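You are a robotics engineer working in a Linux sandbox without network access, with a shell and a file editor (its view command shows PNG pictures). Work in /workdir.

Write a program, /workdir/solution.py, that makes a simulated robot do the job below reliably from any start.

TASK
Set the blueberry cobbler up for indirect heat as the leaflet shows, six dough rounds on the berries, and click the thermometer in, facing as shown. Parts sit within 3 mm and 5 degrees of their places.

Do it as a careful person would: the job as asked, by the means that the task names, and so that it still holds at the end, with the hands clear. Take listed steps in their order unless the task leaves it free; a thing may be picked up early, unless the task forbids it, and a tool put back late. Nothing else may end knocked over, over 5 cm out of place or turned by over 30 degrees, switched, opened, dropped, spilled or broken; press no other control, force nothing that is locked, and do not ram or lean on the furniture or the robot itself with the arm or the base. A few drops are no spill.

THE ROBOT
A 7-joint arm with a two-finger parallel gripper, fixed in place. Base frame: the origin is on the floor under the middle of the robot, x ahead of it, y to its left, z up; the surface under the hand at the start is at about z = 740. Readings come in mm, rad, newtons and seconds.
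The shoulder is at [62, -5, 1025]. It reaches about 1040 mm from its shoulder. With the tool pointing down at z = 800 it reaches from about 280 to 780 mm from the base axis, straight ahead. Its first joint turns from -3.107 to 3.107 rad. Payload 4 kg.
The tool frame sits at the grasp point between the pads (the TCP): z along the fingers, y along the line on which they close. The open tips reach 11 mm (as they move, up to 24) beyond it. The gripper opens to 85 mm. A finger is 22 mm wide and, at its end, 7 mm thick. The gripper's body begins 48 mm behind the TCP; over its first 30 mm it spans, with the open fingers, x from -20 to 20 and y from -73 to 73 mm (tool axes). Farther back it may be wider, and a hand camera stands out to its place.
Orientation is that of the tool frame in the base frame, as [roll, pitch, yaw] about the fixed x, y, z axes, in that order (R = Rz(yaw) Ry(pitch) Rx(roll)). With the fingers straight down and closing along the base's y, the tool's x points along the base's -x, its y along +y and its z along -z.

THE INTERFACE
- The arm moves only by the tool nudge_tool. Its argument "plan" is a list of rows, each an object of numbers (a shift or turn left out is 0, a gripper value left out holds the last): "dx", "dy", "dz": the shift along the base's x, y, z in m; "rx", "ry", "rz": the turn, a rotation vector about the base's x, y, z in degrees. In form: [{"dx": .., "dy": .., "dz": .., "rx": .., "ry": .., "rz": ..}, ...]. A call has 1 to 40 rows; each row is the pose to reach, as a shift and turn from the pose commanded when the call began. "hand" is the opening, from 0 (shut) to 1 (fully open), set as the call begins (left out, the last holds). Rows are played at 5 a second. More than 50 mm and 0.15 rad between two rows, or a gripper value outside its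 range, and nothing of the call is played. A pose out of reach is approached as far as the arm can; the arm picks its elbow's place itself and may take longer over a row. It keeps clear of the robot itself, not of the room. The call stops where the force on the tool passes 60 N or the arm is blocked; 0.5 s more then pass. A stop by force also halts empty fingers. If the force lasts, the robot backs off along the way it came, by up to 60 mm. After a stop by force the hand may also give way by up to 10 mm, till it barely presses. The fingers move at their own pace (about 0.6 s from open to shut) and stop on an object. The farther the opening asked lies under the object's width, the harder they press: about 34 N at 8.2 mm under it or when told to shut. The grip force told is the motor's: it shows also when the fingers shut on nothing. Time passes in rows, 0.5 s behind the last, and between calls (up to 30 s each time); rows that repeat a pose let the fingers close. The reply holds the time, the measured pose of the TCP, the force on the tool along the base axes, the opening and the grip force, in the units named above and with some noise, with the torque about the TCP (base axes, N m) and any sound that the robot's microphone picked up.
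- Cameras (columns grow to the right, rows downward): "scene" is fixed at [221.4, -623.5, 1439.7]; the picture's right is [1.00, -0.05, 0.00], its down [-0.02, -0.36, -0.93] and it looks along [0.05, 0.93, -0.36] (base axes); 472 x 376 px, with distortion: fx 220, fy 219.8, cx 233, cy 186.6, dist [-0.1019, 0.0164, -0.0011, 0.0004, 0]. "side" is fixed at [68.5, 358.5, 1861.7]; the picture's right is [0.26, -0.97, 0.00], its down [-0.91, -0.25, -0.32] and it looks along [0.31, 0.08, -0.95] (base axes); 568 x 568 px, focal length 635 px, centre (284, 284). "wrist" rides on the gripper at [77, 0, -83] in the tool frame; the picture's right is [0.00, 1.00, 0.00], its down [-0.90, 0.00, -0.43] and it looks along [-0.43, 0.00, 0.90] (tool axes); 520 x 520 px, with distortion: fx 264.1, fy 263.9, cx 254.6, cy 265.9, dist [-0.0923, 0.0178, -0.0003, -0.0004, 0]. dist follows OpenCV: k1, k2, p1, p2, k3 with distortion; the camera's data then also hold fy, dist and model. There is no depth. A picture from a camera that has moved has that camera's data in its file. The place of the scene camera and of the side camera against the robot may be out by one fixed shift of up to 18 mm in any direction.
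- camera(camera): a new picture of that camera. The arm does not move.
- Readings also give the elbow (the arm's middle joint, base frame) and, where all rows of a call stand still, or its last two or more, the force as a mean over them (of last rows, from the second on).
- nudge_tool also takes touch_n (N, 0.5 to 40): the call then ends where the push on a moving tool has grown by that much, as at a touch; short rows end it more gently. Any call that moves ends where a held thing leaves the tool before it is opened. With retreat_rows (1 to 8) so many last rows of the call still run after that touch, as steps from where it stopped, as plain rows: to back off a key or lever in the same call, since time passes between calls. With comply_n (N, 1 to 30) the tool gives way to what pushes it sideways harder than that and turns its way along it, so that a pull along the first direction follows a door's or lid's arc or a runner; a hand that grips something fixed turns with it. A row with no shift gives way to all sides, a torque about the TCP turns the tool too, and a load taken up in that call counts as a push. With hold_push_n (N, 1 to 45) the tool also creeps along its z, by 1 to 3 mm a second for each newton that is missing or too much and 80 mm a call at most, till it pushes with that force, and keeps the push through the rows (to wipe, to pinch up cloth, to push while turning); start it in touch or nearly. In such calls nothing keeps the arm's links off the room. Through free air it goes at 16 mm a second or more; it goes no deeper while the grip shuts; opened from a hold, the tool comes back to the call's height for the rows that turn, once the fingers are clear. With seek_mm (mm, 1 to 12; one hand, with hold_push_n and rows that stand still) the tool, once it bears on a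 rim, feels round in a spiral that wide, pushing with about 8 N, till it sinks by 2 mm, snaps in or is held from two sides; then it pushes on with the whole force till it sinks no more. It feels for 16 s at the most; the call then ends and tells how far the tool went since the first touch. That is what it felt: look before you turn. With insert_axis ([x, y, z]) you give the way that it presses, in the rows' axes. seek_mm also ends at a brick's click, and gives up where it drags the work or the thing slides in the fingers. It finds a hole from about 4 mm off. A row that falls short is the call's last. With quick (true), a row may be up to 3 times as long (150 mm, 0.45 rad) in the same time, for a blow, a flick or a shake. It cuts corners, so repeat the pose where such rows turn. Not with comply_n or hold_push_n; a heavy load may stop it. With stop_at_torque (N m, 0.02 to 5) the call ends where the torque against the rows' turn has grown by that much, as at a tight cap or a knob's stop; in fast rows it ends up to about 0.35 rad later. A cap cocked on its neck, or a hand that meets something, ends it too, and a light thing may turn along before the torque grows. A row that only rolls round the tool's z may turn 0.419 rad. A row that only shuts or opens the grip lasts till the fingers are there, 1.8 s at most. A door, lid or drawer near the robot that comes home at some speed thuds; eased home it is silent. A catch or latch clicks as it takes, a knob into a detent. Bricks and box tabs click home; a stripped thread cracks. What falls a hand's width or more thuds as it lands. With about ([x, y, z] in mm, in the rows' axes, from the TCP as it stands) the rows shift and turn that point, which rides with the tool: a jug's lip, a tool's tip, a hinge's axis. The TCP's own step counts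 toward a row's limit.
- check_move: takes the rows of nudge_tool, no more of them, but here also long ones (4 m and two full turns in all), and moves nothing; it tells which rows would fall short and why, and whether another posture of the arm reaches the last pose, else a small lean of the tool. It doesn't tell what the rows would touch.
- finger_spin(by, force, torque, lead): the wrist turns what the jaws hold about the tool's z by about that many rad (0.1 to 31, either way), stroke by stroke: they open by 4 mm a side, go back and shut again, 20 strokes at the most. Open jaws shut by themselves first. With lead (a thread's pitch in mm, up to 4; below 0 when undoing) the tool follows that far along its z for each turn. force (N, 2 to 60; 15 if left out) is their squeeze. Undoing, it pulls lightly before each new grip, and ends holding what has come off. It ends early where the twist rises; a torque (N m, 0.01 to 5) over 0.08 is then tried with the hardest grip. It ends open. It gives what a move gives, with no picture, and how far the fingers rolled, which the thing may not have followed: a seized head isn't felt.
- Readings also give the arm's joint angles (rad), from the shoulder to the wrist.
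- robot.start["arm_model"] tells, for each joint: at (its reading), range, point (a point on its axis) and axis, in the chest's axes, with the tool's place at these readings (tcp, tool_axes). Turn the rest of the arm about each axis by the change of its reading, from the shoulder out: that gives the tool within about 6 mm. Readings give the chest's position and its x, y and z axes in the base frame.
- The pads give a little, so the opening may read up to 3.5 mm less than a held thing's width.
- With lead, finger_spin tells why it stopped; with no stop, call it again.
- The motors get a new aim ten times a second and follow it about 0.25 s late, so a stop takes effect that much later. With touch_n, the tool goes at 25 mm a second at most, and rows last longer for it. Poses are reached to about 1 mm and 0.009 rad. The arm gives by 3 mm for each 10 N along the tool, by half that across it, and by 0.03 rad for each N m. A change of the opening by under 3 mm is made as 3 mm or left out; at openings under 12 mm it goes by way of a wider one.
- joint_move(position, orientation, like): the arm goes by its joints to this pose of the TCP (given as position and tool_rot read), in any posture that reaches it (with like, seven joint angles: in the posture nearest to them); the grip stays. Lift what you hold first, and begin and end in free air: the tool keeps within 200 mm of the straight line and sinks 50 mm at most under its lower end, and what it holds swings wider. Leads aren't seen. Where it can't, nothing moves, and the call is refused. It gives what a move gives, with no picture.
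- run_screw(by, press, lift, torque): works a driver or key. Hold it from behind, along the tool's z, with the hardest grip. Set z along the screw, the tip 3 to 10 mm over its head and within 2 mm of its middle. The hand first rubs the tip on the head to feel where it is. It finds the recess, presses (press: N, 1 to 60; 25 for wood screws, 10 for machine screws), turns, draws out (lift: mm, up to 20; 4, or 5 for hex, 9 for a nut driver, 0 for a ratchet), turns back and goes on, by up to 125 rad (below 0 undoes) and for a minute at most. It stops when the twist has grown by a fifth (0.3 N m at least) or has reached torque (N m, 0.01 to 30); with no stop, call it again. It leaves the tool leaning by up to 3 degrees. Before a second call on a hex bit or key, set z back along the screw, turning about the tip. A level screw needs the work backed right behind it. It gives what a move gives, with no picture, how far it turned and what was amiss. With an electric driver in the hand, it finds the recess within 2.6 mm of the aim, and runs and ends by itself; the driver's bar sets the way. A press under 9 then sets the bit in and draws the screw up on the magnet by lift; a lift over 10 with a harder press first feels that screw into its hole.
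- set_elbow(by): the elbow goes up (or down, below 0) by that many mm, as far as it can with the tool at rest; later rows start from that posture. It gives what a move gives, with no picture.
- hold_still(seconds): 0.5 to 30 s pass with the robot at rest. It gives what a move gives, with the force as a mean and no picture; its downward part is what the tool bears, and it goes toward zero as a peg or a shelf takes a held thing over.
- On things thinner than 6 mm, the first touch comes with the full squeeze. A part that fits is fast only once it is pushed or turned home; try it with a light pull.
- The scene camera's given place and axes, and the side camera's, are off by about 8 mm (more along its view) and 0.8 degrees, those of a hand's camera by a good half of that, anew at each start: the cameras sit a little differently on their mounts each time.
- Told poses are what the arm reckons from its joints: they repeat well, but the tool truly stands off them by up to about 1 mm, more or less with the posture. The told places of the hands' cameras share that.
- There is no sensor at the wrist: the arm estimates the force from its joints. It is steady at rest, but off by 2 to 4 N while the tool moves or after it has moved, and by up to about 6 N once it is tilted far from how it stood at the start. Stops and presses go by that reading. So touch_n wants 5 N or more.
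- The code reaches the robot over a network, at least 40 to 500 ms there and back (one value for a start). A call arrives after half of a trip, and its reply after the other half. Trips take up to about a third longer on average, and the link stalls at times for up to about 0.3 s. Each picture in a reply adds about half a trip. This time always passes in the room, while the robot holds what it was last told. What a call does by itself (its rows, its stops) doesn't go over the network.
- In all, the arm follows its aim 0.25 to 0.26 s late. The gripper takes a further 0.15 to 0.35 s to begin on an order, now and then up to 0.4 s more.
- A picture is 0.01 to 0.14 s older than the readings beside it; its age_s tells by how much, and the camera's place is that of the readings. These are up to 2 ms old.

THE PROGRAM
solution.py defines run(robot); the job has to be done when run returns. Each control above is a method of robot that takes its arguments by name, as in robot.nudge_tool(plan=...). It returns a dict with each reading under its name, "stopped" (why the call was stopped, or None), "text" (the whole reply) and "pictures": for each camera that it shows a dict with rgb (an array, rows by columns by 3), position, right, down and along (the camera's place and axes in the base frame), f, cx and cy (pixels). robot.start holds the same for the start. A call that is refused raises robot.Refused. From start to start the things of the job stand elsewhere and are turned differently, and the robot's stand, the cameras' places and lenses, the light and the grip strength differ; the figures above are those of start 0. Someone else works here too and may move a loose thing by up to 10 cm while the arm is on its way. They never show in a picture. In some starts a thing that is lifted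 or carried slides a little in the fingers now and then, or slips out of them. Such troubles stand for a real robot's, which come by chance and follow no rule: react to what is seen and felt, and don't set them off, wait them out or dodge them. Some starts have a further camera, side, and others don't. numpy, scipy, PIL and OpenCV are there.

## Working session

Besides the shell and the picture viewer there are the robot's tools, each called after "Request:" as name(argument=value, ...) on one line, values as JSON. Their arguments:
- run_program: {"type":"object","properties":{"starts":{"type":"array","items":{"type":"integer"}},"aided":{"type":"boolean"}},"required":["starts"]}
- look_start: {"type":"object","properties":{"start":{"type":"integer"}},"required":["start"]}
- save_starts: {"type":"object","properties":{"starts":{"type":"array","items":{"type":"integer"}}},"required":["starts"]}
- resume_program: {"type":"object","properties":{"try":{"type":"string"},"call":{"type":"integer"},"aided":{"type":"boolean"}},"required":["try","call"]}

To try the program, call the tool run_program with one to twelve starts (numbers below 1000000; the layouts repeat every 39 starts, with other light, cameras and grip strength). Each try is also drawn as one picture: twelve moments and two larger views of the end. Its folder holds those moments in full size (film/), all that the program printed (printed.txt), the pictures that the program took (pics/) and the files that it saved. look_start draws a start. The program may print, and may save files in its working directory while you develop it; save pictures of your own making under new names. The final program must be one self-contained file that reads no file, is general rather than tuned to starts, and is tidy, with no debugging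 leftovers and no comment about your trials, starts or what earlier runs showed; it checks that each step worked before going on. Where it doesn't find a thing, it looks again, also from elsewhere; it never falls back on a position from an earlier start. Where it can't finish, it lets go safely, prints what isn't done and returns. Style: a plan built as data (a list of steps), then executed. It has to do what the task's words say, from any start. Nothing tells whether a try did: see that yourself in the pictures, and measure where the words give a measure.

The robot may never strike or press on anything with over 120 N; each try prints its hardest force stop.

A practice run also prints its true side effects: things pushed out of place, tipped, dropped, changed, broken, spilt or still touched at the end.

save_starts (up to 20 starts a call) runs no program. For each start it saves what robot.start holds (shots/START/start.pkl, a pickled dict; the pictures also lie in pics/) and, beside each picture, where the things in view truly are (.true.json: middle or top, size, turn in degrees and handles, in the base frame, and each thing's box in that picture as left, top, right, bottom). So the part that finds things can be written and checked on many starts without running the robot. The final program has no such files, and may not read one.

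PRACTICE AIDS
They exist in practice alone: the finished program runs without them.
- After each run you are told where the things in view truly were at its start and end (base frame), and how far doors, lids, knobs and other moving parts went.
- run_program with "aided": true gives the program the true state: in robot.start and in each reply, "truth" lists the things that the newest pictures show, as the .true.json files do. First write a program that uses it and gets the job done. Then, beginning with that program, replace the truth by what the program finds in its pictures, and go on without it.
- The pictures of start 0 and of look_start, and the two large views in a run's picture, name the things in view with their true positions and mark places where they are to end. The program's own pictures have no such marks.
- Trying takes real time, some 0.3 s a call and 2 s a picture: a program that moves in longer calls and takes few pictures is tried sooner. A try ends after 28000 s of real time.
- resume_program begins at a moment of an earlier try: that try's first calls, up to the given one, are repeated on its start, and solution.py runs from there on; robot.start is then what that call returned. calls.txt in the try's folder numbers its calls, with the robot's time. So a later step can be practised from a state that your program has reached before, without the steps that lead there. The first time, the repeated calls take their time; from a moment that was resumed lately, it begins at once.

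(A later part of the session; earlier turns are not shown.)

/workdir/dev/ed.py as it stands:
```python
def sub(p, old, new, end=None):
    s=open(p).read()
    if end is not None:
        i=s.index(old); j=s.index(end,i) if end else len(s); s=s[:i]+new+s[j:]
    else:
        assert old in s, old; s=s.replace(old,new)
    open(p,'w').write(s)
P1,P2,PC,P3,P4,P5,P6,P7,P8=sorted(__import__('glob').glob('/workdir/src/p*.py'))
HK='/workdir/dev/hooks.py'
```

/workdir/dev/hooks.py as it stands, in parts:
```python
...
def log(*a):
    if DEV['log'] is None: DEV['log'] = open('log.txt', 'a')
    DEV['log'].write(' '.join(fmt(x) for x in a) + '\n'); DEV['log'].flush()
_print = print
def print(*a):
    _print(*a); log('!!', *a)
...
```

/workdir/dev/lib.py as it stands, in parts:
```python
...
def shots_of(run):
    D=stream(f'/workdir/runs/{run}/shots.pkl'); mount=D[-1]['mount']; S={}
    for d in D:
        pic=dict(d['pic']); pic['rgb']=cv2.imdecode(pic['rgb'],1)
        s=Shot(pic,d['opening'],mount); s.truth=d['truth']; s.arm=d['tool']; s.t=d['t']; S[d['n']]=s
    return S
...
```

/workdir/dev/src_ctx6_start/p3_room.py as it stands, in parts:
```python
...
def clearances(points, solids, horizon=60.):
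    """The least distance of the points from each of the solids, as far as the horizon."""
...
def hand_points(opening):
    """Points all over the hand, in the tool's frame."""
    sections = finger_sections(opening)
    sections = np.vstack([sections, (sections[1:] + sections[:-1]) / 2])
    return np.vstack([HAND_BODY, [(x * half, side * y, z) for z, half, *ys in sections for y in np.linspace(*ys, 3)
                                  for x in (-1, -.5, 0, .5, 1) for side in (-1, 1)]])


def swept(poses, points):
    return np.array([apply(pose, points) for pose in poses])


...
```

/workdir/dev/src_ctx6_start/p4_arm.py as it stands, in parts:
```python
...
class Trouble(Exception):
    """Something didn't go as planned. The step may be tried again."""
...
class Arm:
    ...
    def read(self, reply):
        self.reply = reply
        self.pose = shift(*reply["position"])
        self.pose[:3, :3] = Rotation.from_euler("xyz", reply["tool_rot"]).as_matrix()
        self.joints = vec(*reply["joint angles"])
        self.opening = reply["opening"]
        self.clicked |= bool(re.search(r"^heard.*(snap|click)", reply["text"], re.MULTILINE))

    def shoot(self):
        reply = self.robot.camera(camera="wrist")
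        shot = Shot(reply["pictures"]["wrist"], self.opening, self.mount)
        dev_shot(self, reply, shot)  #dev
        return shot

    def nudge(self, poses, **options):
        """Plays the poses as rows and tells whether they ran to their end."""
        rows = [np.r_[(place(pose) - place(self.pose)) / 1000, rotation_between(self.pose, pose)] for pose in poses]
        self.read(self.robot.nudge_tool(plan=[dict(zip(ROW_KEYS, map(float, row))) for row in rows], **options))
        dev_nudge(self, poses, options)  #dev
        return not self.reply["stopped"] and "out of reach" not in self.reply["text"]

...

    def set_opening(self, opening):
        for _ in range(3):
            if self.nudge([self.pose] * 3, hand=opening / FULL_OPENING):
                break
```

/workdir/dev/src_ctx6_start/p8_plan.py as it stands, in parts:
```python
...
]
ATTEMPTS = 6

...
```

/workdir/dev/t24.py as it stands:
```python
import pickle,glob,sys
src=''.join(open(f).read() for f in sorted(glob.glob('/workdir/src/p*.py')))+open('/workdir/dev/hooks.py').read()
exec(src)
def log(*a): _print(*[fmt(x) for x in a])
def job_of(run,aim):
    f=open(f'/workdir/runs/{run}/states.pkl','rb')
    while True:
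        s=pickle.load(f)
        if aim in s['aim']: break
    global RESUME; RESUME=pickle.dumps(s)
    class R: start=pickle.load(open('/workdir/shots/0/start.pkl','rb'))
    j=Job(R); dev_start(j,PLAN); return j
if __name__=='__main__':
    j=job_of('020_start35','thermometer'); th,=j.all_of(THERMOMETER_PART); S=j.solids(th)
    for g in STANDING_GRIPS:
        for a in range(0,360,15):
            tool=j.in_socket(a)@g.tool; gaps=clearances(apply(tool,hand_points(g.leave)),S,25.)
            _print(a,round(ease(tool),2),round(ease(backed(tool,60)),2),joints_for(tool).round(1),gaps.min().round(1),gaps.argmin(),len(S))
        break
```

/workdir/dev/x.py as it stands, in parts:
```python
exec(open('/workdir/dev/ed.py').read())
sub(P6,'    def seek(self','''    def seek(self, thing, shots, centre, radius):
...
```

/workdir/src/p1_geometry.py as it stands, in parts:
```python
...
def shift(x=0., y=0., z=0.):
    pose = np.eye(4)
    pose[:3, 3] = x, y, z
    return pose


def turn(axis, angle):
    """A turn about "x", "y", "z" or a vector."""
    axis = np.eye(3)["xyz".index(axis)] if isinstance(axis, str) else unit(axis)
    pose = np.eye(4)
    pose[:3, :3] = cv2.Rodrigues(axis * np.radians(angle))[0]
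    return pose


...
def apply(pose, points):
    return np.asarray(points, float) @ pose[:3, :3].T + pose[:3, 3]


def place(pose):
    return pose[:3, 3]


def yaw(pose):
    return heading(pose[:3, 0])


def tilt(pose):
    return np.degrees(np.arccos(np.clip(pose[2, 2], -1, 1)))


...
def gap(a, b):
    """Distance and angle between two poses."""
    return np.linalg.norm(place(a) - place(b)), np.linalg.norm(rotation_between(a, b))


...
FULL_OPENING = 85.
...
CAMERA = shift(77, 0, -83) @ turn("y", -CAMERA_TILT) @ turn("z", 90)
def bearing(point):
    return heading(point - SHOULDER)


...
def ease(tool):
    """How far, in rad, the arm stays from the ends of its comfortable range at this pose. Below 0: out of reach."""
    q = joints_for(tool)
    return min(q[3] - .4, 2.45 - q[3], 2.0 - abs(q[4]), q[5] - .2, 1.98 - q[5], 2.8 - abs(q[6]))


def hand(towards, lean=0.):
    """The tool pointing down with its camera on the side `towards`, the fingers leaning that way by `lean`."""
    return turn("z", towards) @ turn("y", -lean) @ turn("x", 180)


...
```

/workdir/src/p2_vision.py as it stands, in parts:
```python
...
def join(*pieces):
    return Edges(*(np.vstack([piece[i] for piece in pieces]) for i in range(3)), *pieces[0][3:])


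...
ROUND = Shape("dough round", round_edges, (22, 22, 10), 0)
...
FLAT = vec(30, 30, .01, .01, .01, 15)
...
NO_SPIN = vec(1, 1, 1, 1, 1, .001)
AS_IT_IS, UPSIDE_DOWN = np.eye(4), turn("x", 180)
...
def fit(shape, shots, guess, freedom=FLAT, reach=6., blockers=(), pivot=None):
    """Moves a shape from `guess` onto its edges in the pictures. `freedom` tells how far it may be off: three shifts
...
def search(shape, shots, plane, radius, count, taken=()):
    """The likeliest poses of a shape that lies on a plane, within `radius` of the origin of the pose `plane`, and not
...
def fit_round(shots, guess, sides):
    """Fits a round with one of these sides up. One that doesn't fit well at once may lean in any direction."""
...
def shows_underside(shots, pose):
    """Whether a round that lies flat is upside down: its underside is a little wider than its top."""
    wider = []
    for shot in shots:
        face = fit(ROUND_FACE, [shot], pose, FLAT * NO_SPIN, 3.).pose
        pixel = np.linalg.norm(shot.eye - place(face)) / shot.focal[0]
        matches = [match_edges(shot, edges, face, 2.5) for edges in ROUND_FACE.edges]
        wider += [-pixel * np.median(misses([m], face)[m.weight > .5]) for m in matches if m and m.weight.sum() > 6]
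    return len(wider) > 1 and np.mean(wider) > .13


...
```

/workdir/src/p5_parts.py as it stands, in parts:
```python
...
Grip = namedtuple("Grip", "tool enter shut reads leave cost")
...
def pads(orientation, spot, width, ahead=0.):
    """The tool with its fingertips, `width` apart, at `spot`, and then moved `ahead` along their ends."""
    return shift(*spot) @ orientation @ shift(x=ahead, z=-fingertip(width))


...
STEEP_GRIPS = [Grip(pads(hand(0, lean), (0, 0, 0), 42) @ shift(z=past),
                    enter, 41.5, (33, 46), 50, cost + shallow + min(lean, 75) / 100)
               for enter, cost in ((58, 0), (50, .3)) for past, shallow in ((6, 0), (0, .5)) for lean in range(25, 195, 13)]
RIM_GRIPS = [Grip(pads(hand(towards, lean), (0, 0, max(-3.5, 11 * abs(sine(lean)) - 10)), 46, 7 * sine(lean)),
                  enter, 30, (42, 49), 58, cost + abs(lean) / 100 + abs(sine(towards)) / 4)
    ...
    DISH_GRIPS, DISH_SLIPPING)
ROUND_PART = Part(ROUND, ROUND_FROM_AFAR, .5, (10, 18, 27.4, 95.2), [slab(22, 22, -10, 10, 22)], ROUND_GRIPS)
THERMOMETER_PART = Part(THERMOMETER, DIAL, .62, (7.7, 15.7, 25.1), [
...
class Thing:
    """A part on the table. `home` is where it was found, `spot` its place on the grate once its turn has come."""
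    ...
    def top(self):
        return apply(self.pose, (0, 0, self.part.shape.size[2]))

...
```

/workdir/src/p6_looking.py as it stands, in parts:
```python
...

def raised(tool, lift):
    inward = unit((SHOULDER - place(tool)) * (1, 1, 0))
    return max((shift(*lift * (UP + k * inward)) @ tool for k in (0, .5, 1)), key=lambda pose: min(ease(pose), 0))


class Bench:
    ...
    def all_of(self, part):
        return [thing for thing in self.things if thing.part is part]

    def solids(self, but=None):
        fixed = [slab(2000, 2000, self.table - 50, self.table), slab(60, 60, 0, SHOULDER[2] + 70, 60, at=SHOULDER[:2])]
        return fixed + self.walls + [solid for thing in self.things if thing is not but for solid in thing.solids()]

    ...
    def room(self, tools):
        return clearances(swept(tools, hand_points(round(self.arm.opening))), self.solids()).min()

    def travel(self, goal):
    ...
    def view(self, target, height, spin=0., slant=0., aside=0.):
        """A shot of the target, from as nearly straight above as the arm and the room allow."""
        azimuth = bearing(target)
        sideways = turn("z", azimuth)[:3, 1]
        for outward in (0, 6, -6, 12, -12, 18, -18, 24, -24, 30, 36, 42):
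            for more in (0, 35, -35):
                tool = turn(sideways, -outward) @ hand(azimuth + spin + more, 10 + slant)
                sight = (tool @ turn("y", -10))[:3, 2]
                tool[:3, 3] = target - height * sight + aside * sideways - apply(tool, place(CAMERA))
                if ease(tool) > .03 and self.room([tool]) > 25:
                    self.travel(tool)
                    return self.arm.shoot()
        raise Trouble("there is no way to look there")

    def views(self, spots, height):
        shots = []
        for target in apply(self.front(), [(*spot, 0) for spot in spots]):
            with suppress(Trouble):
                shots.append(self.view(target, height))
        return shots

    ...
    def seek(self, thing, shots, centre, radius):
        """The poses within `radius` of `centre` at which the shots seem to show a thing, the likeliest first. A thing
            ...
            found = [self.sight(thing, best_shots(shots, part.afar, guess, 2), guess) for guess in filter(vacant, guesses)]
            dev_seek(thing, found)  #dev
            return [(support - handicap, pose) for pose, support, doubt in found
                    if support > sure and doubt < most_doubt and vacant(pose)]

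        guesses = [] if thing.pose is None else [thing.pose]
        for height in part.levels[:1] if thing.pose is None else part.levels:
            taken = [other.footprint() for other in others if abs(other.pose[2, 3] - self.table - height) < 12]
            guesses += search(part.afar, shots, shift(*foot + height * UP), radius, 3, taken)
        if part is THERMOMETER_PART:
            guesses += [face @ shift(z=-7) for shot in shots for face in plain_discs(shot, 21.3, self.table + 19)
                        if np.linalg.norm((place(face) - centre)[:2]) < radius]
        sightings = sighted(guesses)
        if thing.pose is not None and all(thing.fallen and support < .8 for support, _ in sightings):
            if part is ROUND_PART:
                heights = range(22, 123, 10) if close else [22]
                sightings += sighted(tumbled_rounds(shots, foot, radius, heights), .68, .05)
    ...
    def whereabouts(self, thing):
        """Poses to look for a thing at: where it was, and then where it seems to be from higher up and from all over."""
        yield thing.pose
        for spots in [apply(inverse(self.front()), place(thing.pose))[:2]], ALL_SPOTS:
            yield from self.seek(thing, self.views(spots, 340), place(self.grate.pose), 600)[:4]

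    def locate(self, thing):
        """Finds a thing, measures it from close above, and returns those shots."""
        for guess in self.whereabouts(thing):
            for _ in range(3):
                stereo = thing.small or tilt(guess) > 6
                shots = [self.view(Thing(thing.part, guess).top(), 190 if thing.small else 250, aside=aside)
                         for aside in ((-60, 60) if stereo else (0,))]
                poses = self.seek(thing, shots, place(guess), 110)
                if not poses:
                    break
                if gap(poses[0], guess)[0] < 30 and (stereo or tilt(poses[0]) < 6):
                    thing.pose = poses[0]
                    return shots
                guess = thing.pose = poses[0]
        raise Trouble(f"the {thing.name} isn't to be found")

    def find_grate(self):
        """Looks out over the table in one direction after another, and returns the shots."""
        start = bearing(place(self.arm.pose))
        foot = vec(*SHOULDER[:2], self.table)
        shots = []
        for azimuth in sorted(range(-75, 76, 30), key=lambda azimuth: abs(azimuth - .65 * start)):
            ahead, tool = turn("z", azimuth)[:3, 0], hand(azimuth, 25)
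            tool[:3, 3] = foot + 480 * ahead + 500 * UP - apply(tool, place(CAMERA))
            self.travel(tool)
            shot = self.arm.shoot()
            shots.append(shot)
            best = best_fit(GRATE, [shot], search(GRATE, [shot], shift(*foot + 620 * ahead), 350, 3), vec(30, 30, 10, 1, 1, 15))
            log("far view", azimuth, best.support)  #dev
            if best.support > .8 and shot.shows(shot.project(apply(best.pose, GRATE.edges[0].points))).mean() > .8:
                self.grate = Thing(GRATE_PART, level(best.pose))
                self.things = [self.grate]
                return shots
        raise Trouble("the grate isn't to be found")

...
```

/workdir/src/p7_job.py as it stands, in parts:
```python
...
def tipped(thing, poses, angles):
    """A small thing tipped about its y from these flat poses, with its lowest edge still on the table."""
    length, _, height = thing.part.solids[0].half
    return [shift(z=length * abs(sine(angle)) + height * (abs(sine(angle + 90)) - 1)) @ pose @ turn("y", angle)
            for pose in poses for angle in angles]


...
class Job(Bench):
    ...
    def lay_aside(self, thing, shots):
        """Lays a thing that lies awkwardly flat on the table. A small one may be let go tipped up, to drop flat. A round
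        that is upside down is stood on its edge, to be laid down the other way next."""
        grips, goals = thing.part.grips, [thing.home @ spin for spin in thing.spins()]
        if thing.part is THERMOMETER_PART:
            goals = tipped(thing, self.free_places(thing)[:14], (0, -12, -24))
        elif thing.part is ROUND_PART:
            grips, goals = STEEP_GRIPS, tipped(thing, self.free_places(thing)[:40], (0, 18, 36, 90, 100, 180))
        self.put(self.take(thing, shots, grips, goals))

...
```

```bash
cd /workdir && sed -n '/== the front right/,$p' runs/040_start32/log.txt | cut -c1-170 | grep -v "  way " | head -150
```

```text
== the front right dough round t 557.90
    seek dough round (0.91 0.88 0.88 0.88 0.17 0.17)
  #74 top dough round [ 437.8 -209.4  758. ] tilt 0.0 err [-0.2 -0.4 -0. ] yaw 0.0 truetilt 0
  grip dough round lean 0 (0.00 0.78)
  near 0.78 (0.20 1.26)
  #75 near dough round [ 437.7 -209.4  758. ] tilt 0.0 err [-0.3 -0.4 -0. ] yaw 0.0 truetilt 0
  shut 41.60 1.20 (-0.50 2.90 1.50) [-0.8 -0.2  0.1]
  DROP dough round 15 [ 440.9 -350.8  135.5]
  lost 61.60 0.00
!! Trouble with the front right dough round: the dough round isn't in the fingers.
    seek dough round (0.77 0.76 0.29 0.27 0.27 0.27)
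    seek dough round (0.90 0.89 0.77 0.77 0.77 0.76)
    seek dough round (0.86 0.86 0.86 0.86 0.19 0.18)
  #79 top dough round [ 436.4 -232.5  758. ] tilt 180.0 err [-0.6 -0.5 -0. ] yaw 0.0 truetilt 180
  grip dough round lean 168 (0.75 1.69)
  near 0.74 (1.51 0.51)
  #80 near dough round [ 436.4 -232.4  758. ] tilt 180.0 err [-0.6 -0.4 -0. ] yaw 0.0 truetilt 180
  shut 42.00 1.30 (-0.70 0.30 1.40) [-0.   0.4  0.1]
    elbow (421.00 -214.10 995.90) [-0.5  1.6  1.4  1.2 -0.3  1.3 -1.7]
  lowered [0. 0. 0.] [ 0.1 -0.  -1.4] 0.10 42.00 0.60
    elbow (420.90 -216.10 1015.80) [-0.5  1.6  1.4  1.2 -0.3  1.3 -1.7]
    elbow (423.20 -210.90 1051.00) [-0.5  1.5  1.4  1.3 -0.3  1.3 -1.6]
    seek dough round (0.29 0.28 0.25 0.24 0.08 0.07)
    seek dough round (0.71 0.69 0.48 0.45 0.41 0.31)
  #82 top dough round [  69.1 -524.2  761.9] tilt 90.9 err [ 0.1 -0.2 -0.1] yaw 0.0 truetilt 90
  grip dough round lean 77 (0.75 0.67)
  near 0.64 (1.38 0.53)
  #83 near dough round [  68.9 -524.1  761.7] tilt 91.5 err [-0.1 -0.1 -0.3] yaw 0.0 truetilt 90
    nudge 672.70 stopped in row 3: the held thing left the tool; th ()  (0.41 0.00) (-0.20 2.80 -0.80) 51.20 0.10
  shut 41.60 1.60 (-0.30 2.80 -0.90) [-0.1 -0.6  0.7]
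  lowered [0. 0. 0.] [-0.2  0.6 -0.5] 0.20 41.60 0.60
    seek dough round (0.87 0.86 0.39 0.34 0.18 0.13)
  #85 top dough round [ 164.6 -590.9  750. ] tilt 0.0 err [-1.4  0.1 -0. ] yaw 0.0 truetilt 0
  grip dough round lean 0 (0.00 0.76)
  near 0.66 (2.30 0.48)
  #86 near dough round [ 164.6 -590.9  750. ] tilt 0.0 err [-1.4  0.1 -0. ] yaw 0.0 truetilt 0
  shut 42.00 1.00 (-0.10 0.80 0.90) [-0.1  0.2  0.6]
    nudge 713.90 stopped in row 9: the held thing left the tool; th ()  (149.15 34.63) (0.10 0.90 0.00) 41.60 0.10
  #87 round 0.04 41.60 0.10 err [118.4  73.6  94. ] yaw 0.0 truetilt 0
  lost 41.60 0.10
!! Trouble with the front right dough round: the dough round isn't in the fingers.
    seek dough round (0.33 0.26 0.25 0.24 0.19 0.18)
    seek dough round (0.65 0.65 0.65 0.60 0.58 0.58)
    seek dough round (0.84 0.83 0.83 0.40 0.34 0.33)
    seek dough round (0.79 0.78 0.33 0.30 0.12 0.11)
    seek dough round (0.46 0.37 0.31 0.28 0.28 0.26)
  #92 top dough round [ 196.8 -570.6  750. ] tilt 0.0 err [-1.2  0.4 -0. ] yaw 0.0 truetilt 0
  grip dough round lean 0 (0.00 0.77)
  near 0.66 (1.83 0.25)
  #93 near dough round [ 196.9 -570.5  750. ] tilt 0.0 err [-1.1  0.5 -0. ] yaw 0.0 truetilt 0
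  shut 42.00 1.10 (-0.10 2.40 2.10) [-0.7  0.   0.4]
  #94 round 0.47 42.00 0.30 err [-0.2  0.8 -0.4] yaw 0.0 truetilt 0
    nudge 759.10 stopped in row 15: the held thing left the tool; t ()  (0.66 0.33) (-0.70 0.10 -0.30) 41.60 0.00
  #95 round 0.08 41.60 0.00 err [12.8 -4.5 27.7] yaw 0.0 truetilt 87
  lost 41.60 0.00
!! Trouble with the front right dough round: the dough round isn't in the fingers.
    seek dough round (0.34 0.33 0.32 0.31 0.30 0.30)
    seek dough round (0.94 0.94 0.93 0.93 0.93 0.93)
    seek dough round (0.81 0.34 0.29 0.29 0.28 0.28)
  #99 top dough round [ 425.6 -419.5  847.4] tilt 90.0 err [-0.4 -0.5  0.4] yaw 0.0 truetilt 90
  grip dough round lean 77 (1.25 0.76)
  near 0.60 (0.64 2.88)
  #100 near dough round [ 425.6 -419.5  847.2] tilt 90.1 err [-0.4 -0.5  0.2] yaw 0.0 truetilt 90
  shut 42.00 0.50 (-0.80 -0.60 2.10) [-0.2 -0.3 -0.5]
    elbow (414.20 -223.90 1065.90) [-0.5  1.5  1.1  1.1 -0.1  1.3 -1.8]
  lowered [0. 0. 0.] [ 1.  -0.3 -1.1] -2.10 42.00 1.10
    seek dough round (0.84 0.83 0.83 0.83 0.33 0.12)
  #102 top dough round [ 131.2 -554.9  750. ] tilt 180.0 err [-0.8  0.1 -0. ] yaw 0.0 truetilt 180
  grip dough round lean 168 (0.75 1.66)
  near 0.74 (1.84 0.24)
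  #103 near dough round [ 131.2 -555.   750. ] tilt 180.0 err [-0.8  0.  -0. ] yaw 0.0 truetilt 180
    nudge 837.50 stopped in row 3: the held thing left the tool; th ()  (0.76 0.00) (-0.70 1.60 1.10) 42.80 0.00
  shut 42.80 0.00 (-0.70 1.60 1.10) [ 0.5  0.2 -0.2]
  #104 round 0.18 42.80 0.00 err [-0.2  0.1 40. ] yaw 0.0 truetilt 180
  lost 42.80 0.00
!! Trouble with the front right dough round: the dough round isn't in the fingers.
    seek dough round (0.80 0.80 0.78 0.23 0.11 0.09)
    seek dough round (0.79 0.76 0.76 0.75 0.17 0.14)
    seek dough round (0.40 0.31 0.28 0.28 0.27 0.26)
  #108 top dough round [ 130.9 -555.   750. ] tilt 180.0 err [-1.1  0.  -0. ] yaw 0.0 truetilt 180
  grip dough round lean 168 (0.75 1.66)
  near 0.75 (2.68 0.40)
  #109 near dough round [ 131. -555.  750.] tilt 0.0 err [-1. -0. -0.] yaw 0.0 truetilt 180
  grip dough round lean 25 (0.25 0.82)
  shut 40.80 2.30 (-1.80 3.40 1.20) [ 0.  -0.1  0.7]
  lowered [0. 0. 0.] [-0.3 -0.  -1.5] -0.10 40.80 2.00
    seek dough round (0.80 0.79 0.79 0.47 0.17 0.12)
  #111 top dough round [ 206.  -554.7  750. ] tilt 180.0 err [-1.   0.3 -0. ] yaw 0.0 truetilt 180
  grip dough round lean 168 (0.75 1.66)
  near 0.69 (2.82 0.60)
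  #112 near dough round [ 206.  -554.6  750. ] tilt 180.0 err [-1.   0.4 -0. ] yaw 0.0 truetilt 180
  shut 42.00 0.80 (-0.40 0.50 1.20) [-0.2  0.5  1.2]
    elbow (414.10 -228.10 1027.10) [-0.6  1.6  1.2  1.2 -0.1  1.3 -1.9]
  lowered [0. 0. 0.] [ 0.2 -0.4 -0.8] 1.00 42.00 0.90
    elbow (416.90 -222.10 1052.10) [-0.5  1.5  1.2  1.3 -0.1  1.3 -1.8]
    seek dough round (0.69 0.34 0.29 0.22 0.09 0.07)
    seek dough round (0.70 0.54 0.38 0.32 0.31 0.31)
  #114 top dough round [  68.3 -515.9  761.5] tilt 91.3 err [-0.7  0.1 -0.5] yaw 0.0 truetilt 90
  grip dough round lean 77 (0.75 0.67)
  near 0.62 (3.63 0.84)
  #115 near dough round [  68.4 -515.7  761.3] tilt 91.9 err [-0.6  0.3 -0.7] yaw 0.0 truetilt 90
  shut 42.00 1.20 (-0.80 2.10 1.50) [ 0.2 -0.7  0.8]
  lowered [0. 0. 0.] [ 0.1  0.1 -1.1] 0.00 42.00 0.90
    seek dough round (0.83 0.82 0.36 0.33 0.12 0.10)
  #117 top dough round [ 167.7 -589.2  750. ] tilt 0.0 err [-1.3 -0.2 -0. ] yaw 0.0 truetilt 0
  grip dough round lean 0 (0.00 0.76)
  near 0.66 (1.00 1.45)
  #118 near dough round [ 167.7 -589.3  750. ] tilt 0.0 err [-1.3 -0.3 -0. ] yaw 0.0 truetilt 0
    nudge 1017.80 stopped in row 3: the held thing left the tool; th ()  (0.75 0.34) (0.40 2.50 0.70) 43.20 0.00
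  shut 43.20 0.00 (0.40 2.50 0.70) [ 0.3  0.1 -0.7]
  #119 round 0.09 43.20 0.10 err [ 0.4  0.9 40. ] yaw 0.0 truetilt 0
  lost 43.20 0.10
!! Trouble with the front right dough round: the dough round isn't in the fingers.
    seek dough round (0.79 0.78 0.76 0.19 0.13 0.11)
    seek dough round (0.78 0.52 0.38 0.35 0.31 0.30)
    seek dough round (0.73 0.71 0.70 0.28 0.19 0.13)
    seek dough round (0.38 0.38 0.35 0.35 0.34 0.33)
  #123 top dough round [ 167.4 -590.3  750. ] tilt 0.0 err [-0.6 -0.3 -0. ] yaw 0.0 truetilt 0
  grip dough round lean 0 (0.00 0.76)
  near 0.63 (1.79 0.93)
  #124 near dough round [ 167.5 -590.3  750. ] tilt 0.0 err [-0.5 -0.3 -0. ] yaw 0.0 truetilt 0
  shut 42.40 0.20 (-0.80 1.20 0.90) [-0.4 -0.4  0.6]
  #125 round 0.50 42.40 0.20 err [-0.7  0.5  0.4] yaw 0.0 truetilt 0
  lowered [0. 0. 0.] [ 0.5  0.3 -0.5] 2.80 42.40 1.00
  #126 round 0.80 42.40 1.00 err [-0.8 -0.7  0.2] yaw 0.0 truetilt 0
  #126 down 0.56 0.22
  grate 0.90 (0.21 0.00)
  #127 sits dough round (56 -28) 0.99 miss 0.78 [-0.1 -0. ] err [-0.6 -0.6  0.2] yaw 0.0 truetilt 0
    seek dough round (0.91 0.90 0.31 0.31 0.30 0.28)
== the back middle dough round t 1083.70
    seek dough round (0.89 0.89 0.86 0.86 0.19 0.18)
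  #131 top dough round [ 594.8 -298.4  758.7] tilt 0.3 err [-0.2 -0.4  0.7] yaw 0.0 truetilt 0
  grip dough round lean 0 (0.00 0.11)
  near 0.75 (0.26 0.82)
  #132 near dough round [ 594.6 -298.2  758. ] tilt 0.0 err [-0.4 -0.2 -0. ] yaw 0.0 truetilt 0
  shut 42.00 1.20 (-0.50 2.00 1.10) [ 0.2  0.4 -0.2]
    nudge 1101.10 stopped in row 6: the held thing left the tool; th ()  (0.99 0.00) (-0.60 1.60 -0.20) 41.20 0.20
  #133 round 0.18 41.20 0.20 err [ 0.8 -0.3 40.9] yaw 0.0 truetilt 0
  lost 41.20 0.20
!! Trouble with the back middle dough round: the dough round isn't in the fingers.
    seek dough round (0.91 0.91 0.91 0.20 0.20 0.18)
    seek dough round (0.90 0.90 0.89 0.88 0.18 0.17)
  #137 top dough round [ 593.4 -298.9  757.1] tilt 6.1 err [-0.6 -0.9 -0.9] yaw 0.0 truetilt 0
  grip dough round lean 0 (0.00 0.14)
  near 0.75 (1.21 3.10)
  #138 near dough round [ 593.4 -298.6  758. ] tilt 0.0 err [-0.6 -0.6 -0. ] yaw 0.0 truetilt 0
  grip dough round lean 0 (0.00 0.10)
  shut 42.00 1.30 (-1.10 1.90 0.90) [-0.1 -0.8  0.3]
  DROP dough round 15 [ 531.5 -416.9  135.3]
  lost 62.80 0.00
```

```bash
cd /workdir && cat > dev/t62.py <<'E'
import glob,re,sys
for d in sorted(glob.glob('/workdir/runs/0[3-9]*')):
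    n=int(d.split('/')[-1][:3])
    if n<int(sys.argv[1]): continue
    try: L=open(d+'/log.txt').read().splitlines()
    except: continue
    cur=None; out=[]; picks=0; dropped=False
    for i,l in enumerate(L):
        m=re.match(r'\s+grip (.*?) lean (\d+)',l)
        if m: cur=m[1]; lean=m[2]
        if l.startswith('  shut'): s=l.split()[1:3]; picks+=1; dropped=False; at=i
        if 'DROP' in l: dropped=True
        if l.startswith('  lost') and not dropped:
            st=[x for x in L[at:i] if 'nudge' in x and 'left' in x]
            how=''
            if st:
                m=re.search(r'row (\d+).*?\(\)\s+\(([\d.]+)',st[-1]); how='row%s d%s'%(m[1],m[2]) if m else 'heard'
            ways=sum('way' in x and 'no way' not in x for x in L[at:i])
            out.append('%s/%s shut%s %s %s'%(cur[:6],lean,s,'carry' if ways else 'lift',how))
    print(d.split('/')[-1],picks,' | '.join(out).replace("'",''))
E
python3 dev/t62.py 33 | cut -c1-420
```

```text
033_start10 13 
033_start13 13 
033_start14 17 
033_start4 12 
033_start6 13 
033_start7 13 
033_start8 15 
033_start9 11 
034_start6 1 
035_start8 4 
036_start16 13 
036_start17 11 
036_start18 20 dough /0 shut[41.90, 1.20] lift  | dough /12 shut[42.20, 0.20] lift  | dough /45 shut[41.90, 1.20] carry  | dough /35 shut[41.90, 0.20] lift 
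036_start19 0 
036_start21 16 
036_start22 14 
036_start23 9 
036_start24 12 
037_start24 3 
038_start25 3 dish/13 shut[3.70, 35.50] carry row18 d110.88
038_start26 13 
038_start27 6 dough /0 shut[39.20, 2.40] carry heard
038_start28 12 
038_start29 12 
038_start30 12 
038_start31 13 
038_start33 16 dough /0 shut[42.00, 1.10] carry row14 d3.50
039_start15 29 trivet/0 shut[47.90, 35.50] carry row7 d51.29 | trivet/0 shut[47.90, 35.70] lift row5 d1.91
039_start19 27 dough /12 shut[41.60, 0.10] lift 
039_start23 11 trivet/0 shut[48.00, 36.90] carry row6 d0.66 | dough /0 shut[40.50, 2.10] carry row11 d73.65
039_start32 25 trivet/0 shut[48.00, 36.20] lift row6 d0.37 | dough /0 shut[41.60, 1.70] lift  | dough /0 shut[41.60, 1.50] lift  | dough /0 shut[41.20, 0.20] lift  | dough /0 shut[41.60, 0.60] lift  | dough /0 shut[38.80, 0.10] lift  | dough /12 shut[52.00, 0.60] lift 
040_start23 27 heat s/45 shut[2.90, 32.20] lift row6 d0.76 | trivet/0 shut[48.00, 37.20] carry row9 d116.20
040_start25 11 
040_start27 23 trivet/0 shut[48.00, 38.00] lift row5 d2.01
040_start32 27 dish/13 shut[3.60, 32.20] lift row6 d0.41 | dough /0 shut[42.00, 1.00] carry row9 d149.15 | dough /0 shut[42.00, 1.10] carry row15 d0.66 | dough /168 shut[42.80, 0.00] lift  | dough /0 shut[43.20, 0.00] lift  | dough /0 shut[42.00, 1.20] lift row6 d0.99
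```

```bash
cd /workdir && cat > dev/t63.py <<'E'
exec(open('/workdir/dev/t24.py').read().split("if __name__")[0])
j=job_of('040_start27','back left')
for t in j.things: _print(t.name,place(t.pose),round(tilt(t.pose)),round(yaw(t.pose)),t.spot)
t=max((t for t in j.all_of(ROUND_PART) if t.spot is None),key=j.elbow_room); target=t.top(); _print(target)
j.arm.opening=46
for aside in (-60,60):
  azimuth=bearing(target); sideways=turn('z',azimuth)[:3,1]
  for outward in (0,12,-12,24,-24,42):
    for more in (0,35,-35):
        tool = turn(sideways, -outward) @ hand(azimuth + more, 10)
        sight = (tool @ turn("y", -10))[:3, 2]
        tool[:3, 3] = target - 190 * sight + aside * sideways - apply(tool, place(CAMERA))
        g=clearances(swept([tool], hand_points(46)), j.solids())
        _print(aside,outward,more,round(ease(tool),2),g.min().round(),g.argmin(),len(g))
E
python3 dev/t63.py
```

```text
grate [530.5 435.3 739.8] 0 -90 None
leaflet [663.5 430.  743.3] 0 -86 None
heat shield [530.4 447.7 757.2] 0 90 (0, 0)
dish [531.8 450.8 791. ] 0 -89 (0, 0)
trivet [531.5 449.4 761. ] 0 -89 (0, 0)
dough round [504.8 393.9 835. ] 0 0 (56, -28)
dough round [301.9 508.  757.8] 0 0 None
dough round [520.9 621.2 749.7] 23 -3 None
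dough round [559.5 449.4 833.6] 7 0 (0, 28)
dough round [502.1 506.  835. ] 0 0 (-56, -28)
dough round [502.6 449.5 835. ] 0 0 (0, -28)
thermometer [331.7 435.3 755.5] 1 124 None
block [325.3 684.8 739.8] 0 0 None
board [335.2 429.6 739.8] 0 86 None
[519.4 617.6 758.8]
-60 0 0 0.45 -4.0 16 30
-60 0 35 0.23 -3.0 15 30
-60 0 -35 0.32 -3.0 15 30
-60 12 0 0.4 -10.0 14 30
-60 12 35 0.55 -11.0 14 30
-60 12 -35 0.48 -11.0 14 30
-60 -12 0 -0.4 1.0 15 30
-60 -12 35 -0.4 2.0 15 30
-60 -12 -35 -0.4 3.0 16 30
-60 24 0 -0.07 -17.0 14 30
-60 24 35 0.14 -17.0 14 30
-60 24 -35 0.02 -17.0 14 30
-60 -24 0 -0.4 8.0 16 30
-60 -24 35 -0.4 9.0 16 30
-60 -24 -35 -0.4 8.0 16 30
-60 42 0 -0.95 -16.0 14 30
-60 42 35 -0.5 -17.0 14 30
-60 42 -35 -0.93 -17.0 14 30
60 0 0 0.45 34.0 16 30
60 0 35 0.32 5.0 16 30
60 0 -35 0.23 60.0 0 30
60 12 0 0.4 28.0 15 30
60 12 35 0.48 5.0 16 30
60 12 -35 0.55 58.0 18 30
60 -12 0 -0.4 35.0 16 30
60 -12 35 -0.4 19.0 16 30
60 -12 -35 -0.4 60.0 0 30
60 24 0 -0.07 17.0 18 30
60 24 35 0.02 0.0 15 30
60 24 -35 0.14 47.0 6 30
60 -24 0 -0.4 41.0 16 30
60 -24 35 -0.4 33.0 16 30
60 -24 -35 -0.4 60.0 0 30
60 42 0 -0.95 5.0 6 30
60 42 35 -0.93 -5.0 18 30
60 42 -35 -0.5 23.0 0 30
```

```bash
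cd /workdir && tail -32 runs/040_start32/log.txt | cut -c1-170; cat dev/t47.py; python3 - <<'E'
exec(open('/workdir/dev/lib.py').read())
S=shots_of('040_start32'); print(max(S))
E
```

```text
    seek dough round (0.54 0.43 0.41 0.39 0.38 0.38)
    seek dough round (0.57 0.31 0.28 0.25 0.24 0.23)
    seek dough round (0.58 0.57 0.56 0.56 0.52 0.48)
!! Trouble with the back middle dough round: there is no way to look there.
    seek dough round (0.34 0.30 0.29 0.29 0.29 0.27)
    seek dough round (0.96 0.73 0.67 0.67 0.66 0.66)
    seek dough round (0.84 0.49 0.48 0.47 0.38 0.37)
    seek dough round (0.73 0.66 0.63 0.59 0.56 0.50)
    seek dough round (0.21 0.20 0.19 0.19 0.19 0.17)
    seek dough round (0.43 0.41 0.39 0.38 0.37 0.37)
    seek dough round (0.50 0.50 0.38 0.25 0.23 0.23)
    seek dough round (0.90 0.60 0.60 0.54 0.53 0.53)
!! Trouble with the back middle dough round: there is no way to look there.
    seek dough round (0.30 0.30 0.28 0.28 0.28 0.27)
    seek dough round (0.70 0.67 0.67 0.66 0.66 0.59)
    seek dough round (0.88 0.47 0.45 0.36 0.33 0.30)
    seek dough round (0.68 0.68 0.61 0.61 0.59 0.49)
    seek dough round (0.25 0.23 0.21 0.18 0.18 0.18)
    seek dough round (0.42 0.42 0.41 0.41 0.40 0.40)
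    seek dough round (0.50 0.47 0.28 0.26 0.24 0.24)
    seek dough round (0.64 0.63 0.59 0.58 0.56 0.55)
!! Trouble with the back middle dough round: the dough round isn't to be found.
    seek dough round (0.31 0.30 0.30 0.29 0.27 0.27)
    seek dough round (0.68 0.66 0.65 0.65 0.64 0.55)
    seek dough round (0.82 0.44 0.42 0.35 0.31 0.30)
    seek dough round (0.71 0.57 0.55 0.53 0.52 0.52)
    seek dough round (0.20 0.20 0.19 0.18 0.17 0.17)
    seek dough round (0.49 0.46 0.45 0.43 0.42 0.42)
    seek dough round (0.53 0.37 0.26 0.26 0.23 0.22)
    seek dough round (0.58 0.58 0.53 0.53 0.52 0.51)
!! Trouble with the back middle dough round: there is no way to look there.
!! Not done: the back middle dough round; the back left dough round; the back right dough round; a look over the six rounds; the thermometer clicked in, facing the front;
"""t47 SIZE RUN:N ... -> sheet"""
exec(open('/workdir/dev/lib.py').read())
ims=[]; C={}; z=int(sys.argv[1])
for a in sys.argv[2:]:
    run,n=a.split(':'); n=int(n)
    if run not in C: C[run]=shots_of(run)
    im=cv2.resize(C[run][n].rgb.astype('u1'),(z,z),interpolation=cv2.INTER_AREA); cv2.putText(im,a[4:],(3,14),0,.5,(255,0,255),1); ims.append(im)
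sheet(ims,min(len(ims),1300//z))
182
```

```bash
cd /workdir && python3 dev/t47.py 400 040_start25:62 040_start25:63 040_start32:139 040_start32:140 040_start32:141 040_start32:142
```

```text
(no output)
```

View /workdir/dev/v2.png

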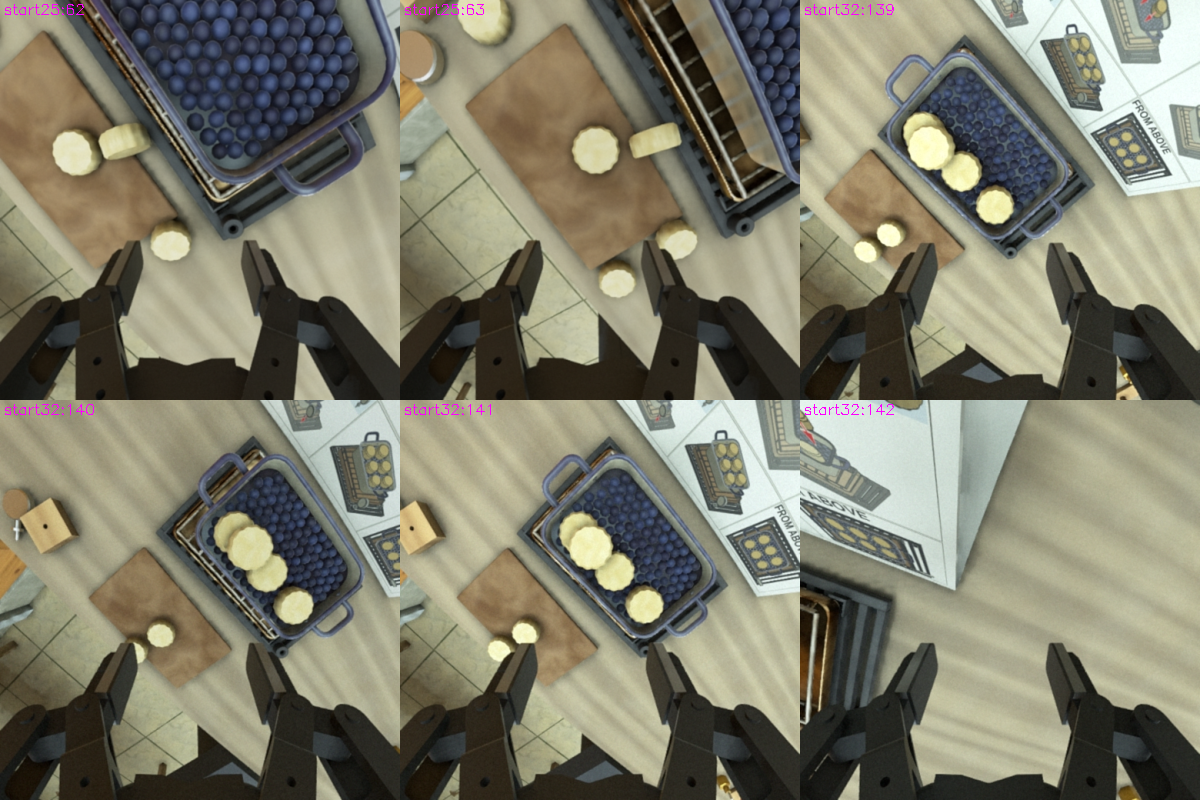

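```bash
cd /workdir && sed -n '/531.5 -416.9/,+16p' runs/040_start32/log.txt | cut -c1-170; python3 - <<'E'
exec(open('/workdir/dev/lib.py').read())
S=shots_of('040_start32')
for n in (139,140,141):
  print(n,S[n].eye)
P=shift(535,-417,855)
for ns in ((139,140),(139,),(140,),(141,)):
    sh=[S[n] for n in ns]
    f=fit_round(sh,P,[AS_IT_IS]); print(ns,f.support,f.doubt,place(f.pose),tilt(f.pose))
    f=fit(ROUND,sh,P,FLAT*NO_SPIN); print(ns,f.support,f.doubt,place(f.pose),tilt(f.pose))
E
```

```text
  DROP dough round 15 [ 531.5 -416.9  135.3]
  lost 62.80 0.00
!! Trouble with the back middle dough round: the dough round isn't in the fingers.
    seek dough round (0.34 0.32 0.29 0.29 0.29 0.26)
    seek dough round (0.96 0.70 0.70 0.67 0.67 0.67)
    seek dough round (0.82 0.47 0.44 0.39 0.37 0.35)
    seek dough round (0.71 0.67 0.58 0.52 0.51 0.49)
    seek dough round (0.26 0.24 0.18 0.16 0.16 0.15)
    seek dough round (0.54 0.43 0.41 0.39 0.38 0.38)
    seek dough round (0.57 0.31 0.28 0.25 0.24 0.23)
    seek dough round (0.58 0.57 0.56 0.56 0.52 0.48)
!! Trouble with the back middle dough round: there is no way to look there.
    seek dough round (0.34 0.30 0.29 0.29 0.29 0.27)
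    seek dough round (0.96 0.73 0.67 0.67 0.66 0.66)
    seek dough round (0.84 0.49 0.48 0.47 0.38 0.37)
    seek dough round (0.73 0.66 0.63 0.59 0.56 0.50)
    seek dough round (0.21 0.20 0.19 0.19 0.19 0.17)
139 [ 490.48 -465.03 1069.99]
140 [ 571.48 -374.24 1069.1 ]
141 [ 531.18 -419.34 1074.  ]
(139, 140) 0.6108023249157296 0.48850877452081015 [ 534.8  -417.37  855.82] 1.7667777276399435
(139, 140) 0.6250843645867556 0.19122133792695004 [ 534.56 -417.32  855.  ] 9.583585410390605e-06
(139,) 0.7666666666666667 1.9626012493540776 [ 536.   -414.08  847.84] 20.646904093873264
(139,) 0.5673824528318951 0.2683233803493947 [ 534.58 -417.14  855.  ] 1.0280796110218938e-05
(140,) 0.7063153649536654 1.918598002699801 [ 533.91 -417.88  853.42] 12.224416004149274
(140,) 0.6415827567451494 0.27229058867959394 [ 534.7  -417.68  855.  ] 9.234973977599935e-06
(141,) 0.7833333333333333 1.7357721993260058 [ 533.5  -417.1   849.03] 10.580747481959849
(141,) 0.6166666666666667 0.2695661388819274 [ 534.74 -417.03  855.  ] 0.0
```

```bash
cd /workdir && python3 - <<'E'
exec(open('dev/ed.py').read())
sub(P6,'''        for outward in (0, 6, -6, 12, -12, 18, -18, 24, -24, 30, 36, 42):''','''        outwards = 0, 6, -6, 12, -12, 18, -18, 24, -24, 30, 36, 42
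        for higher, outward, more in product((0, 35, 70, 120), outwards, (0, 35, -35)):
            tool = turn(sideways, -outward) @ hand(azimuth + spin + more, 10 + slant)
            sight = (tool @ turn("y", -10))[:3, 2]
            tool[:3, 3] = target - (height + higher) * sight + aside * sideways - apply(tool, place(CAMERA))
            if ease(tool) > .03 and self.room([tool]) > 25:
                self.travel(tool)
                return self.arm.shoot()
        raise OutOfView("there is no way to look there")
''',end='''
    def views(''')
sub(P6,'''            with suppress(Trouble):
                shots.append''','''            with suppress(OutOfView):
                shots.append''')
sub(P6,'''def raised(tool''','''class OutOfView(Trouble):
    pass


def raised(tool''')
sub(P6,'''    def locate(self, thing):''','''    def look_closely(self, thing, guess):
        """Measures a thing from close above a guess, and returns the shots if it is there."""
        for _ in range(3):
            stereo = thing.small or tilt(guess) > 6
            shots = [self.view(Thing(thing.part, guess).top(), 190 if thing.small else 250, aside=aside)
                     for aside in ((-60, 60) if stereo else (0,))]
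            poses = self.seek(thing, shots, place(guess), 110)
            if not poses:
                break
            thing.pose = poses[0]
            if gap(thing.pose, guess)[0] < 30 and (stereo or tilt(thing.pose) < 6):
                return shots
            guess = thing.pose
        return None

    def locate(self, thing):
        """Finds a thing, measures it from close above, and returns those shots."""
        for guess in self.whereabouts(thing):
            with suppress(OutOfView):
                shots = self.look_closely(thing, guess)
                if shots:
                    return shots
        raise Trouble(f"the {thing.name} isn't to be found")
''',end='''
    def find_grate''')
sub(P6,"radius, 3, taken)","radius, 7 if thing.fallen else 3, taken)")
sub(P5,"(10, 18, 27.4, 95.2)","(10, 18, 27.4, 38, 115.2, 95.2)")
sub(P5,'''RIM_GRIPS = [''','''EDGE_GRIPS = [Grip(pads(turn("x", side) @ hand(0), (0, 0, 0), 19) @ shift(z=past), enter, 18, (12, 23), 30, cost + shallow)
              for enter, cost in ((36, 1.5), (29, 1.8)) for past, shallow in ((4, 0), (-6, .4)) for side in (90, -90)]
RIM_GRIPS = [''')
sub(P7,"grips, goals = STEEP_GRIPS, tipped(","grips, goals = STEEP_GRIPS + EDGE_GRIPS, tipped(")
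sub(P4,'''    def set_opening(self, opening):''','''    def set_opening(self, opening):
        """The fingers may halt at a first touch. From too near their aim, they only get there by way of a wider one."""
        for _ in range(4):
            if self.nudge([self.pose] * 3, hand=opening / FULL_OPENING):
                break
            if .8 < self.opening - opening < 3.5:
                self.nudge([self.pose] * 3, hand=(self.opening + 4) / FULL_OPENING)
''',end='')
sub(P2,"if m and m.weight.sum() > 6]","if m and (m.weight > .5).sum() > 6]")
sub(P8,"ATTEMPTS = 6","ATTEMPTS = 8")
E
sed -n 1,45p runs/040_start23/log.txt | cut -c1-150; grep -l "isn't to be found" runs/03[3-9]*/log.txt runs/04*/log.txt
```

```text
== finding the grate and the parts t 0.00
far view 15 1.00
grate [541.2 484.4 739.7] 92.37 0.96 (0.19 0.82) 9
    seek leaflet (1.00 1.00 0.89)
  #9 found leaflet [695.6 561.4 741.7] tilt 0.0 
    seek heat shield (0.92 0.63 0.62)
  #9 found heat shield [515.3 790.  739.7] tilt 0.0 err [-1.7 -1.  -0.3] yaw 0.1 truetilt 0
    seek dish (0.87 0.49 0.46)
  #9 found dish [359.9 176.8 739.7] tilt 0.0 err [-0.1 -0.2 -0.3] yaw 0.3 truetilt 0
    seek trivet (0.91 0.73 0.48)
  #9 found trivet [583.9 136.5 739.7] tilt 0.0 err [-1.1  0.5 -0.3] yaw -0.0 truetilt 0
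    seek dough round (0.89 0.67 0.67)
  #9 found dough round [371.1 496.1 757.7] tilt 0.0 err [-1.9 -0.9 -0.3] yaw 0.0 truetilt 0
    seek dough round (0.72 0.67 0.67)
  #9 found dough round [260.4 845.6 749.1] tilt 27.3 err [-2.6 -0.4 -0.9] yaw 0.0 truetilt 0
    seek dough round (0.67 0.67 0.40)
  #9 found dough round [306.4 659.1 749.7] tilt 0.0 err [-1.6  0.1 -0.3] yaw 0.0 truetilt 0
    seek dough round (0.77 0.67 0.40)
  #9 found dough round [302.  402.  757.7] tilt 0.0 err [-1.   0.  -0.3] yaw 0.0 truetilt 0
    seek dough round (0.77 0.67 0.40)
  #9 found dough round [292.1 477.9 757.7] tilt 0.0 err [-1.9 -0.1 -0.3] yaw 0.0 truetilt 0
    seek dough round (0.67 0.40 0.29)
    seek dough round (0.67 0.54 0.21)
  #15 found dough round [348.9 586.5 754.5] tilt 13.4 err [ 40.9 -72.5   4.5] yaw 0.0 truetilt 0
    seek thermometer (0.44 0.36 0.31 0.27 0.26 0.26)
!! Trouble with finding the grate and the parts: a thermometer isn't to be found.
far view 15 0.98
grate [541.2 484.4 739.8] 92.32 0.95 (0.18 0.81) 9
    seek leaflet (0.96 0.96 0.92)
  #24 found leaflet [694.9 562.9 743.4] tilt 0.2 
    seek heat shield (0.95 0.62 0.50)
  #24 found heat shield [514.8 790.7 739.8] tilt 0.0 err [-2.2 -0.3 -0.2] yaw 0.0 truetilt 0
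    seek dish (0.88 0.49 0.45)
  #24 found dish [359.7 177.4 739.8] tilt 0.0 err [-0.3  0.4 -0.2] yaw 0.4 truetilt 0
    seek trivet (0.91 0.72 0.47)
  #24 found trivet [583.7 136.6 739.8] tilt 0.0 err [-1.3  0.6 -0.2] yaw -0.1 truetilt 0
    seek dough round (0.92 0.69 0.64)
  #24 found dough round [371.2 496.3 757.8] tilt 0.0 err [-1.8 -0.7 -0.2] yaw 0.0 truetilt 0
    seek dough round (0.75 0.69 0.64)
  #24 found dough round [259.6 847.1 747.4] tilt 30.4 err [-3.4  1.1 -2.6] yaw 0.0 truetilt 0
    seek dough round (0.74 0.69 0.64)
  #24 found dough round [302.1 402.2 757.8] tilt 0.0 err [-0.9  0.2 -0.2] yaw 0.0 truetilt 0
    seek dough round (0.75 0.69 0.64)
  #24 found dough round [292.2 477.6 757.8] tilt 0.0 err [-1.8 -0.4 -0.2] yaw 0.0 truetilt 0
    seek dough round (0.69 0.64 0.40)
runs/033_start7/log.txt
runs/036_start18/log.txt
runs/036_start23/log.txt
runs/038_start27/log.txt
runs/039_start23/log.txt
runs/040_start23/log.txt
runs/040_start32/log.txt
```

```bash
cd /workdir && python3 dev/t47.py 430 040_start23:2 040_start23:4 040_start23:7 040_start23:8 040_start23:9 040_start23:13; grep -n "to be found" runs/033_start7/log.txt runs/036_start23/log.txt runs/039_start23/log.txt runs/036_start18/log.txt | cut -c1-170 | uniq -f1
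```

```text
runs/033_start7/log.txt:117:!! Trouble with the front right dough round: the dough round isn't to be found.
runs/033_start7/log.txt:193:!! Trouble with the back right dough round: the dough round isn't to be found.
runs/036_start23/log.txt:26:!! Trouble with finding the grate and the parts: a thermometer isn't to be found.
runs/039_start23/log.txt:195:!! Trouble with the front middle dough round: the dough round isn't to be found.
runs/036_start18/log.txt:26:!! Trouble with finding the grate and the parts: a thermometer isn't to be found.
```

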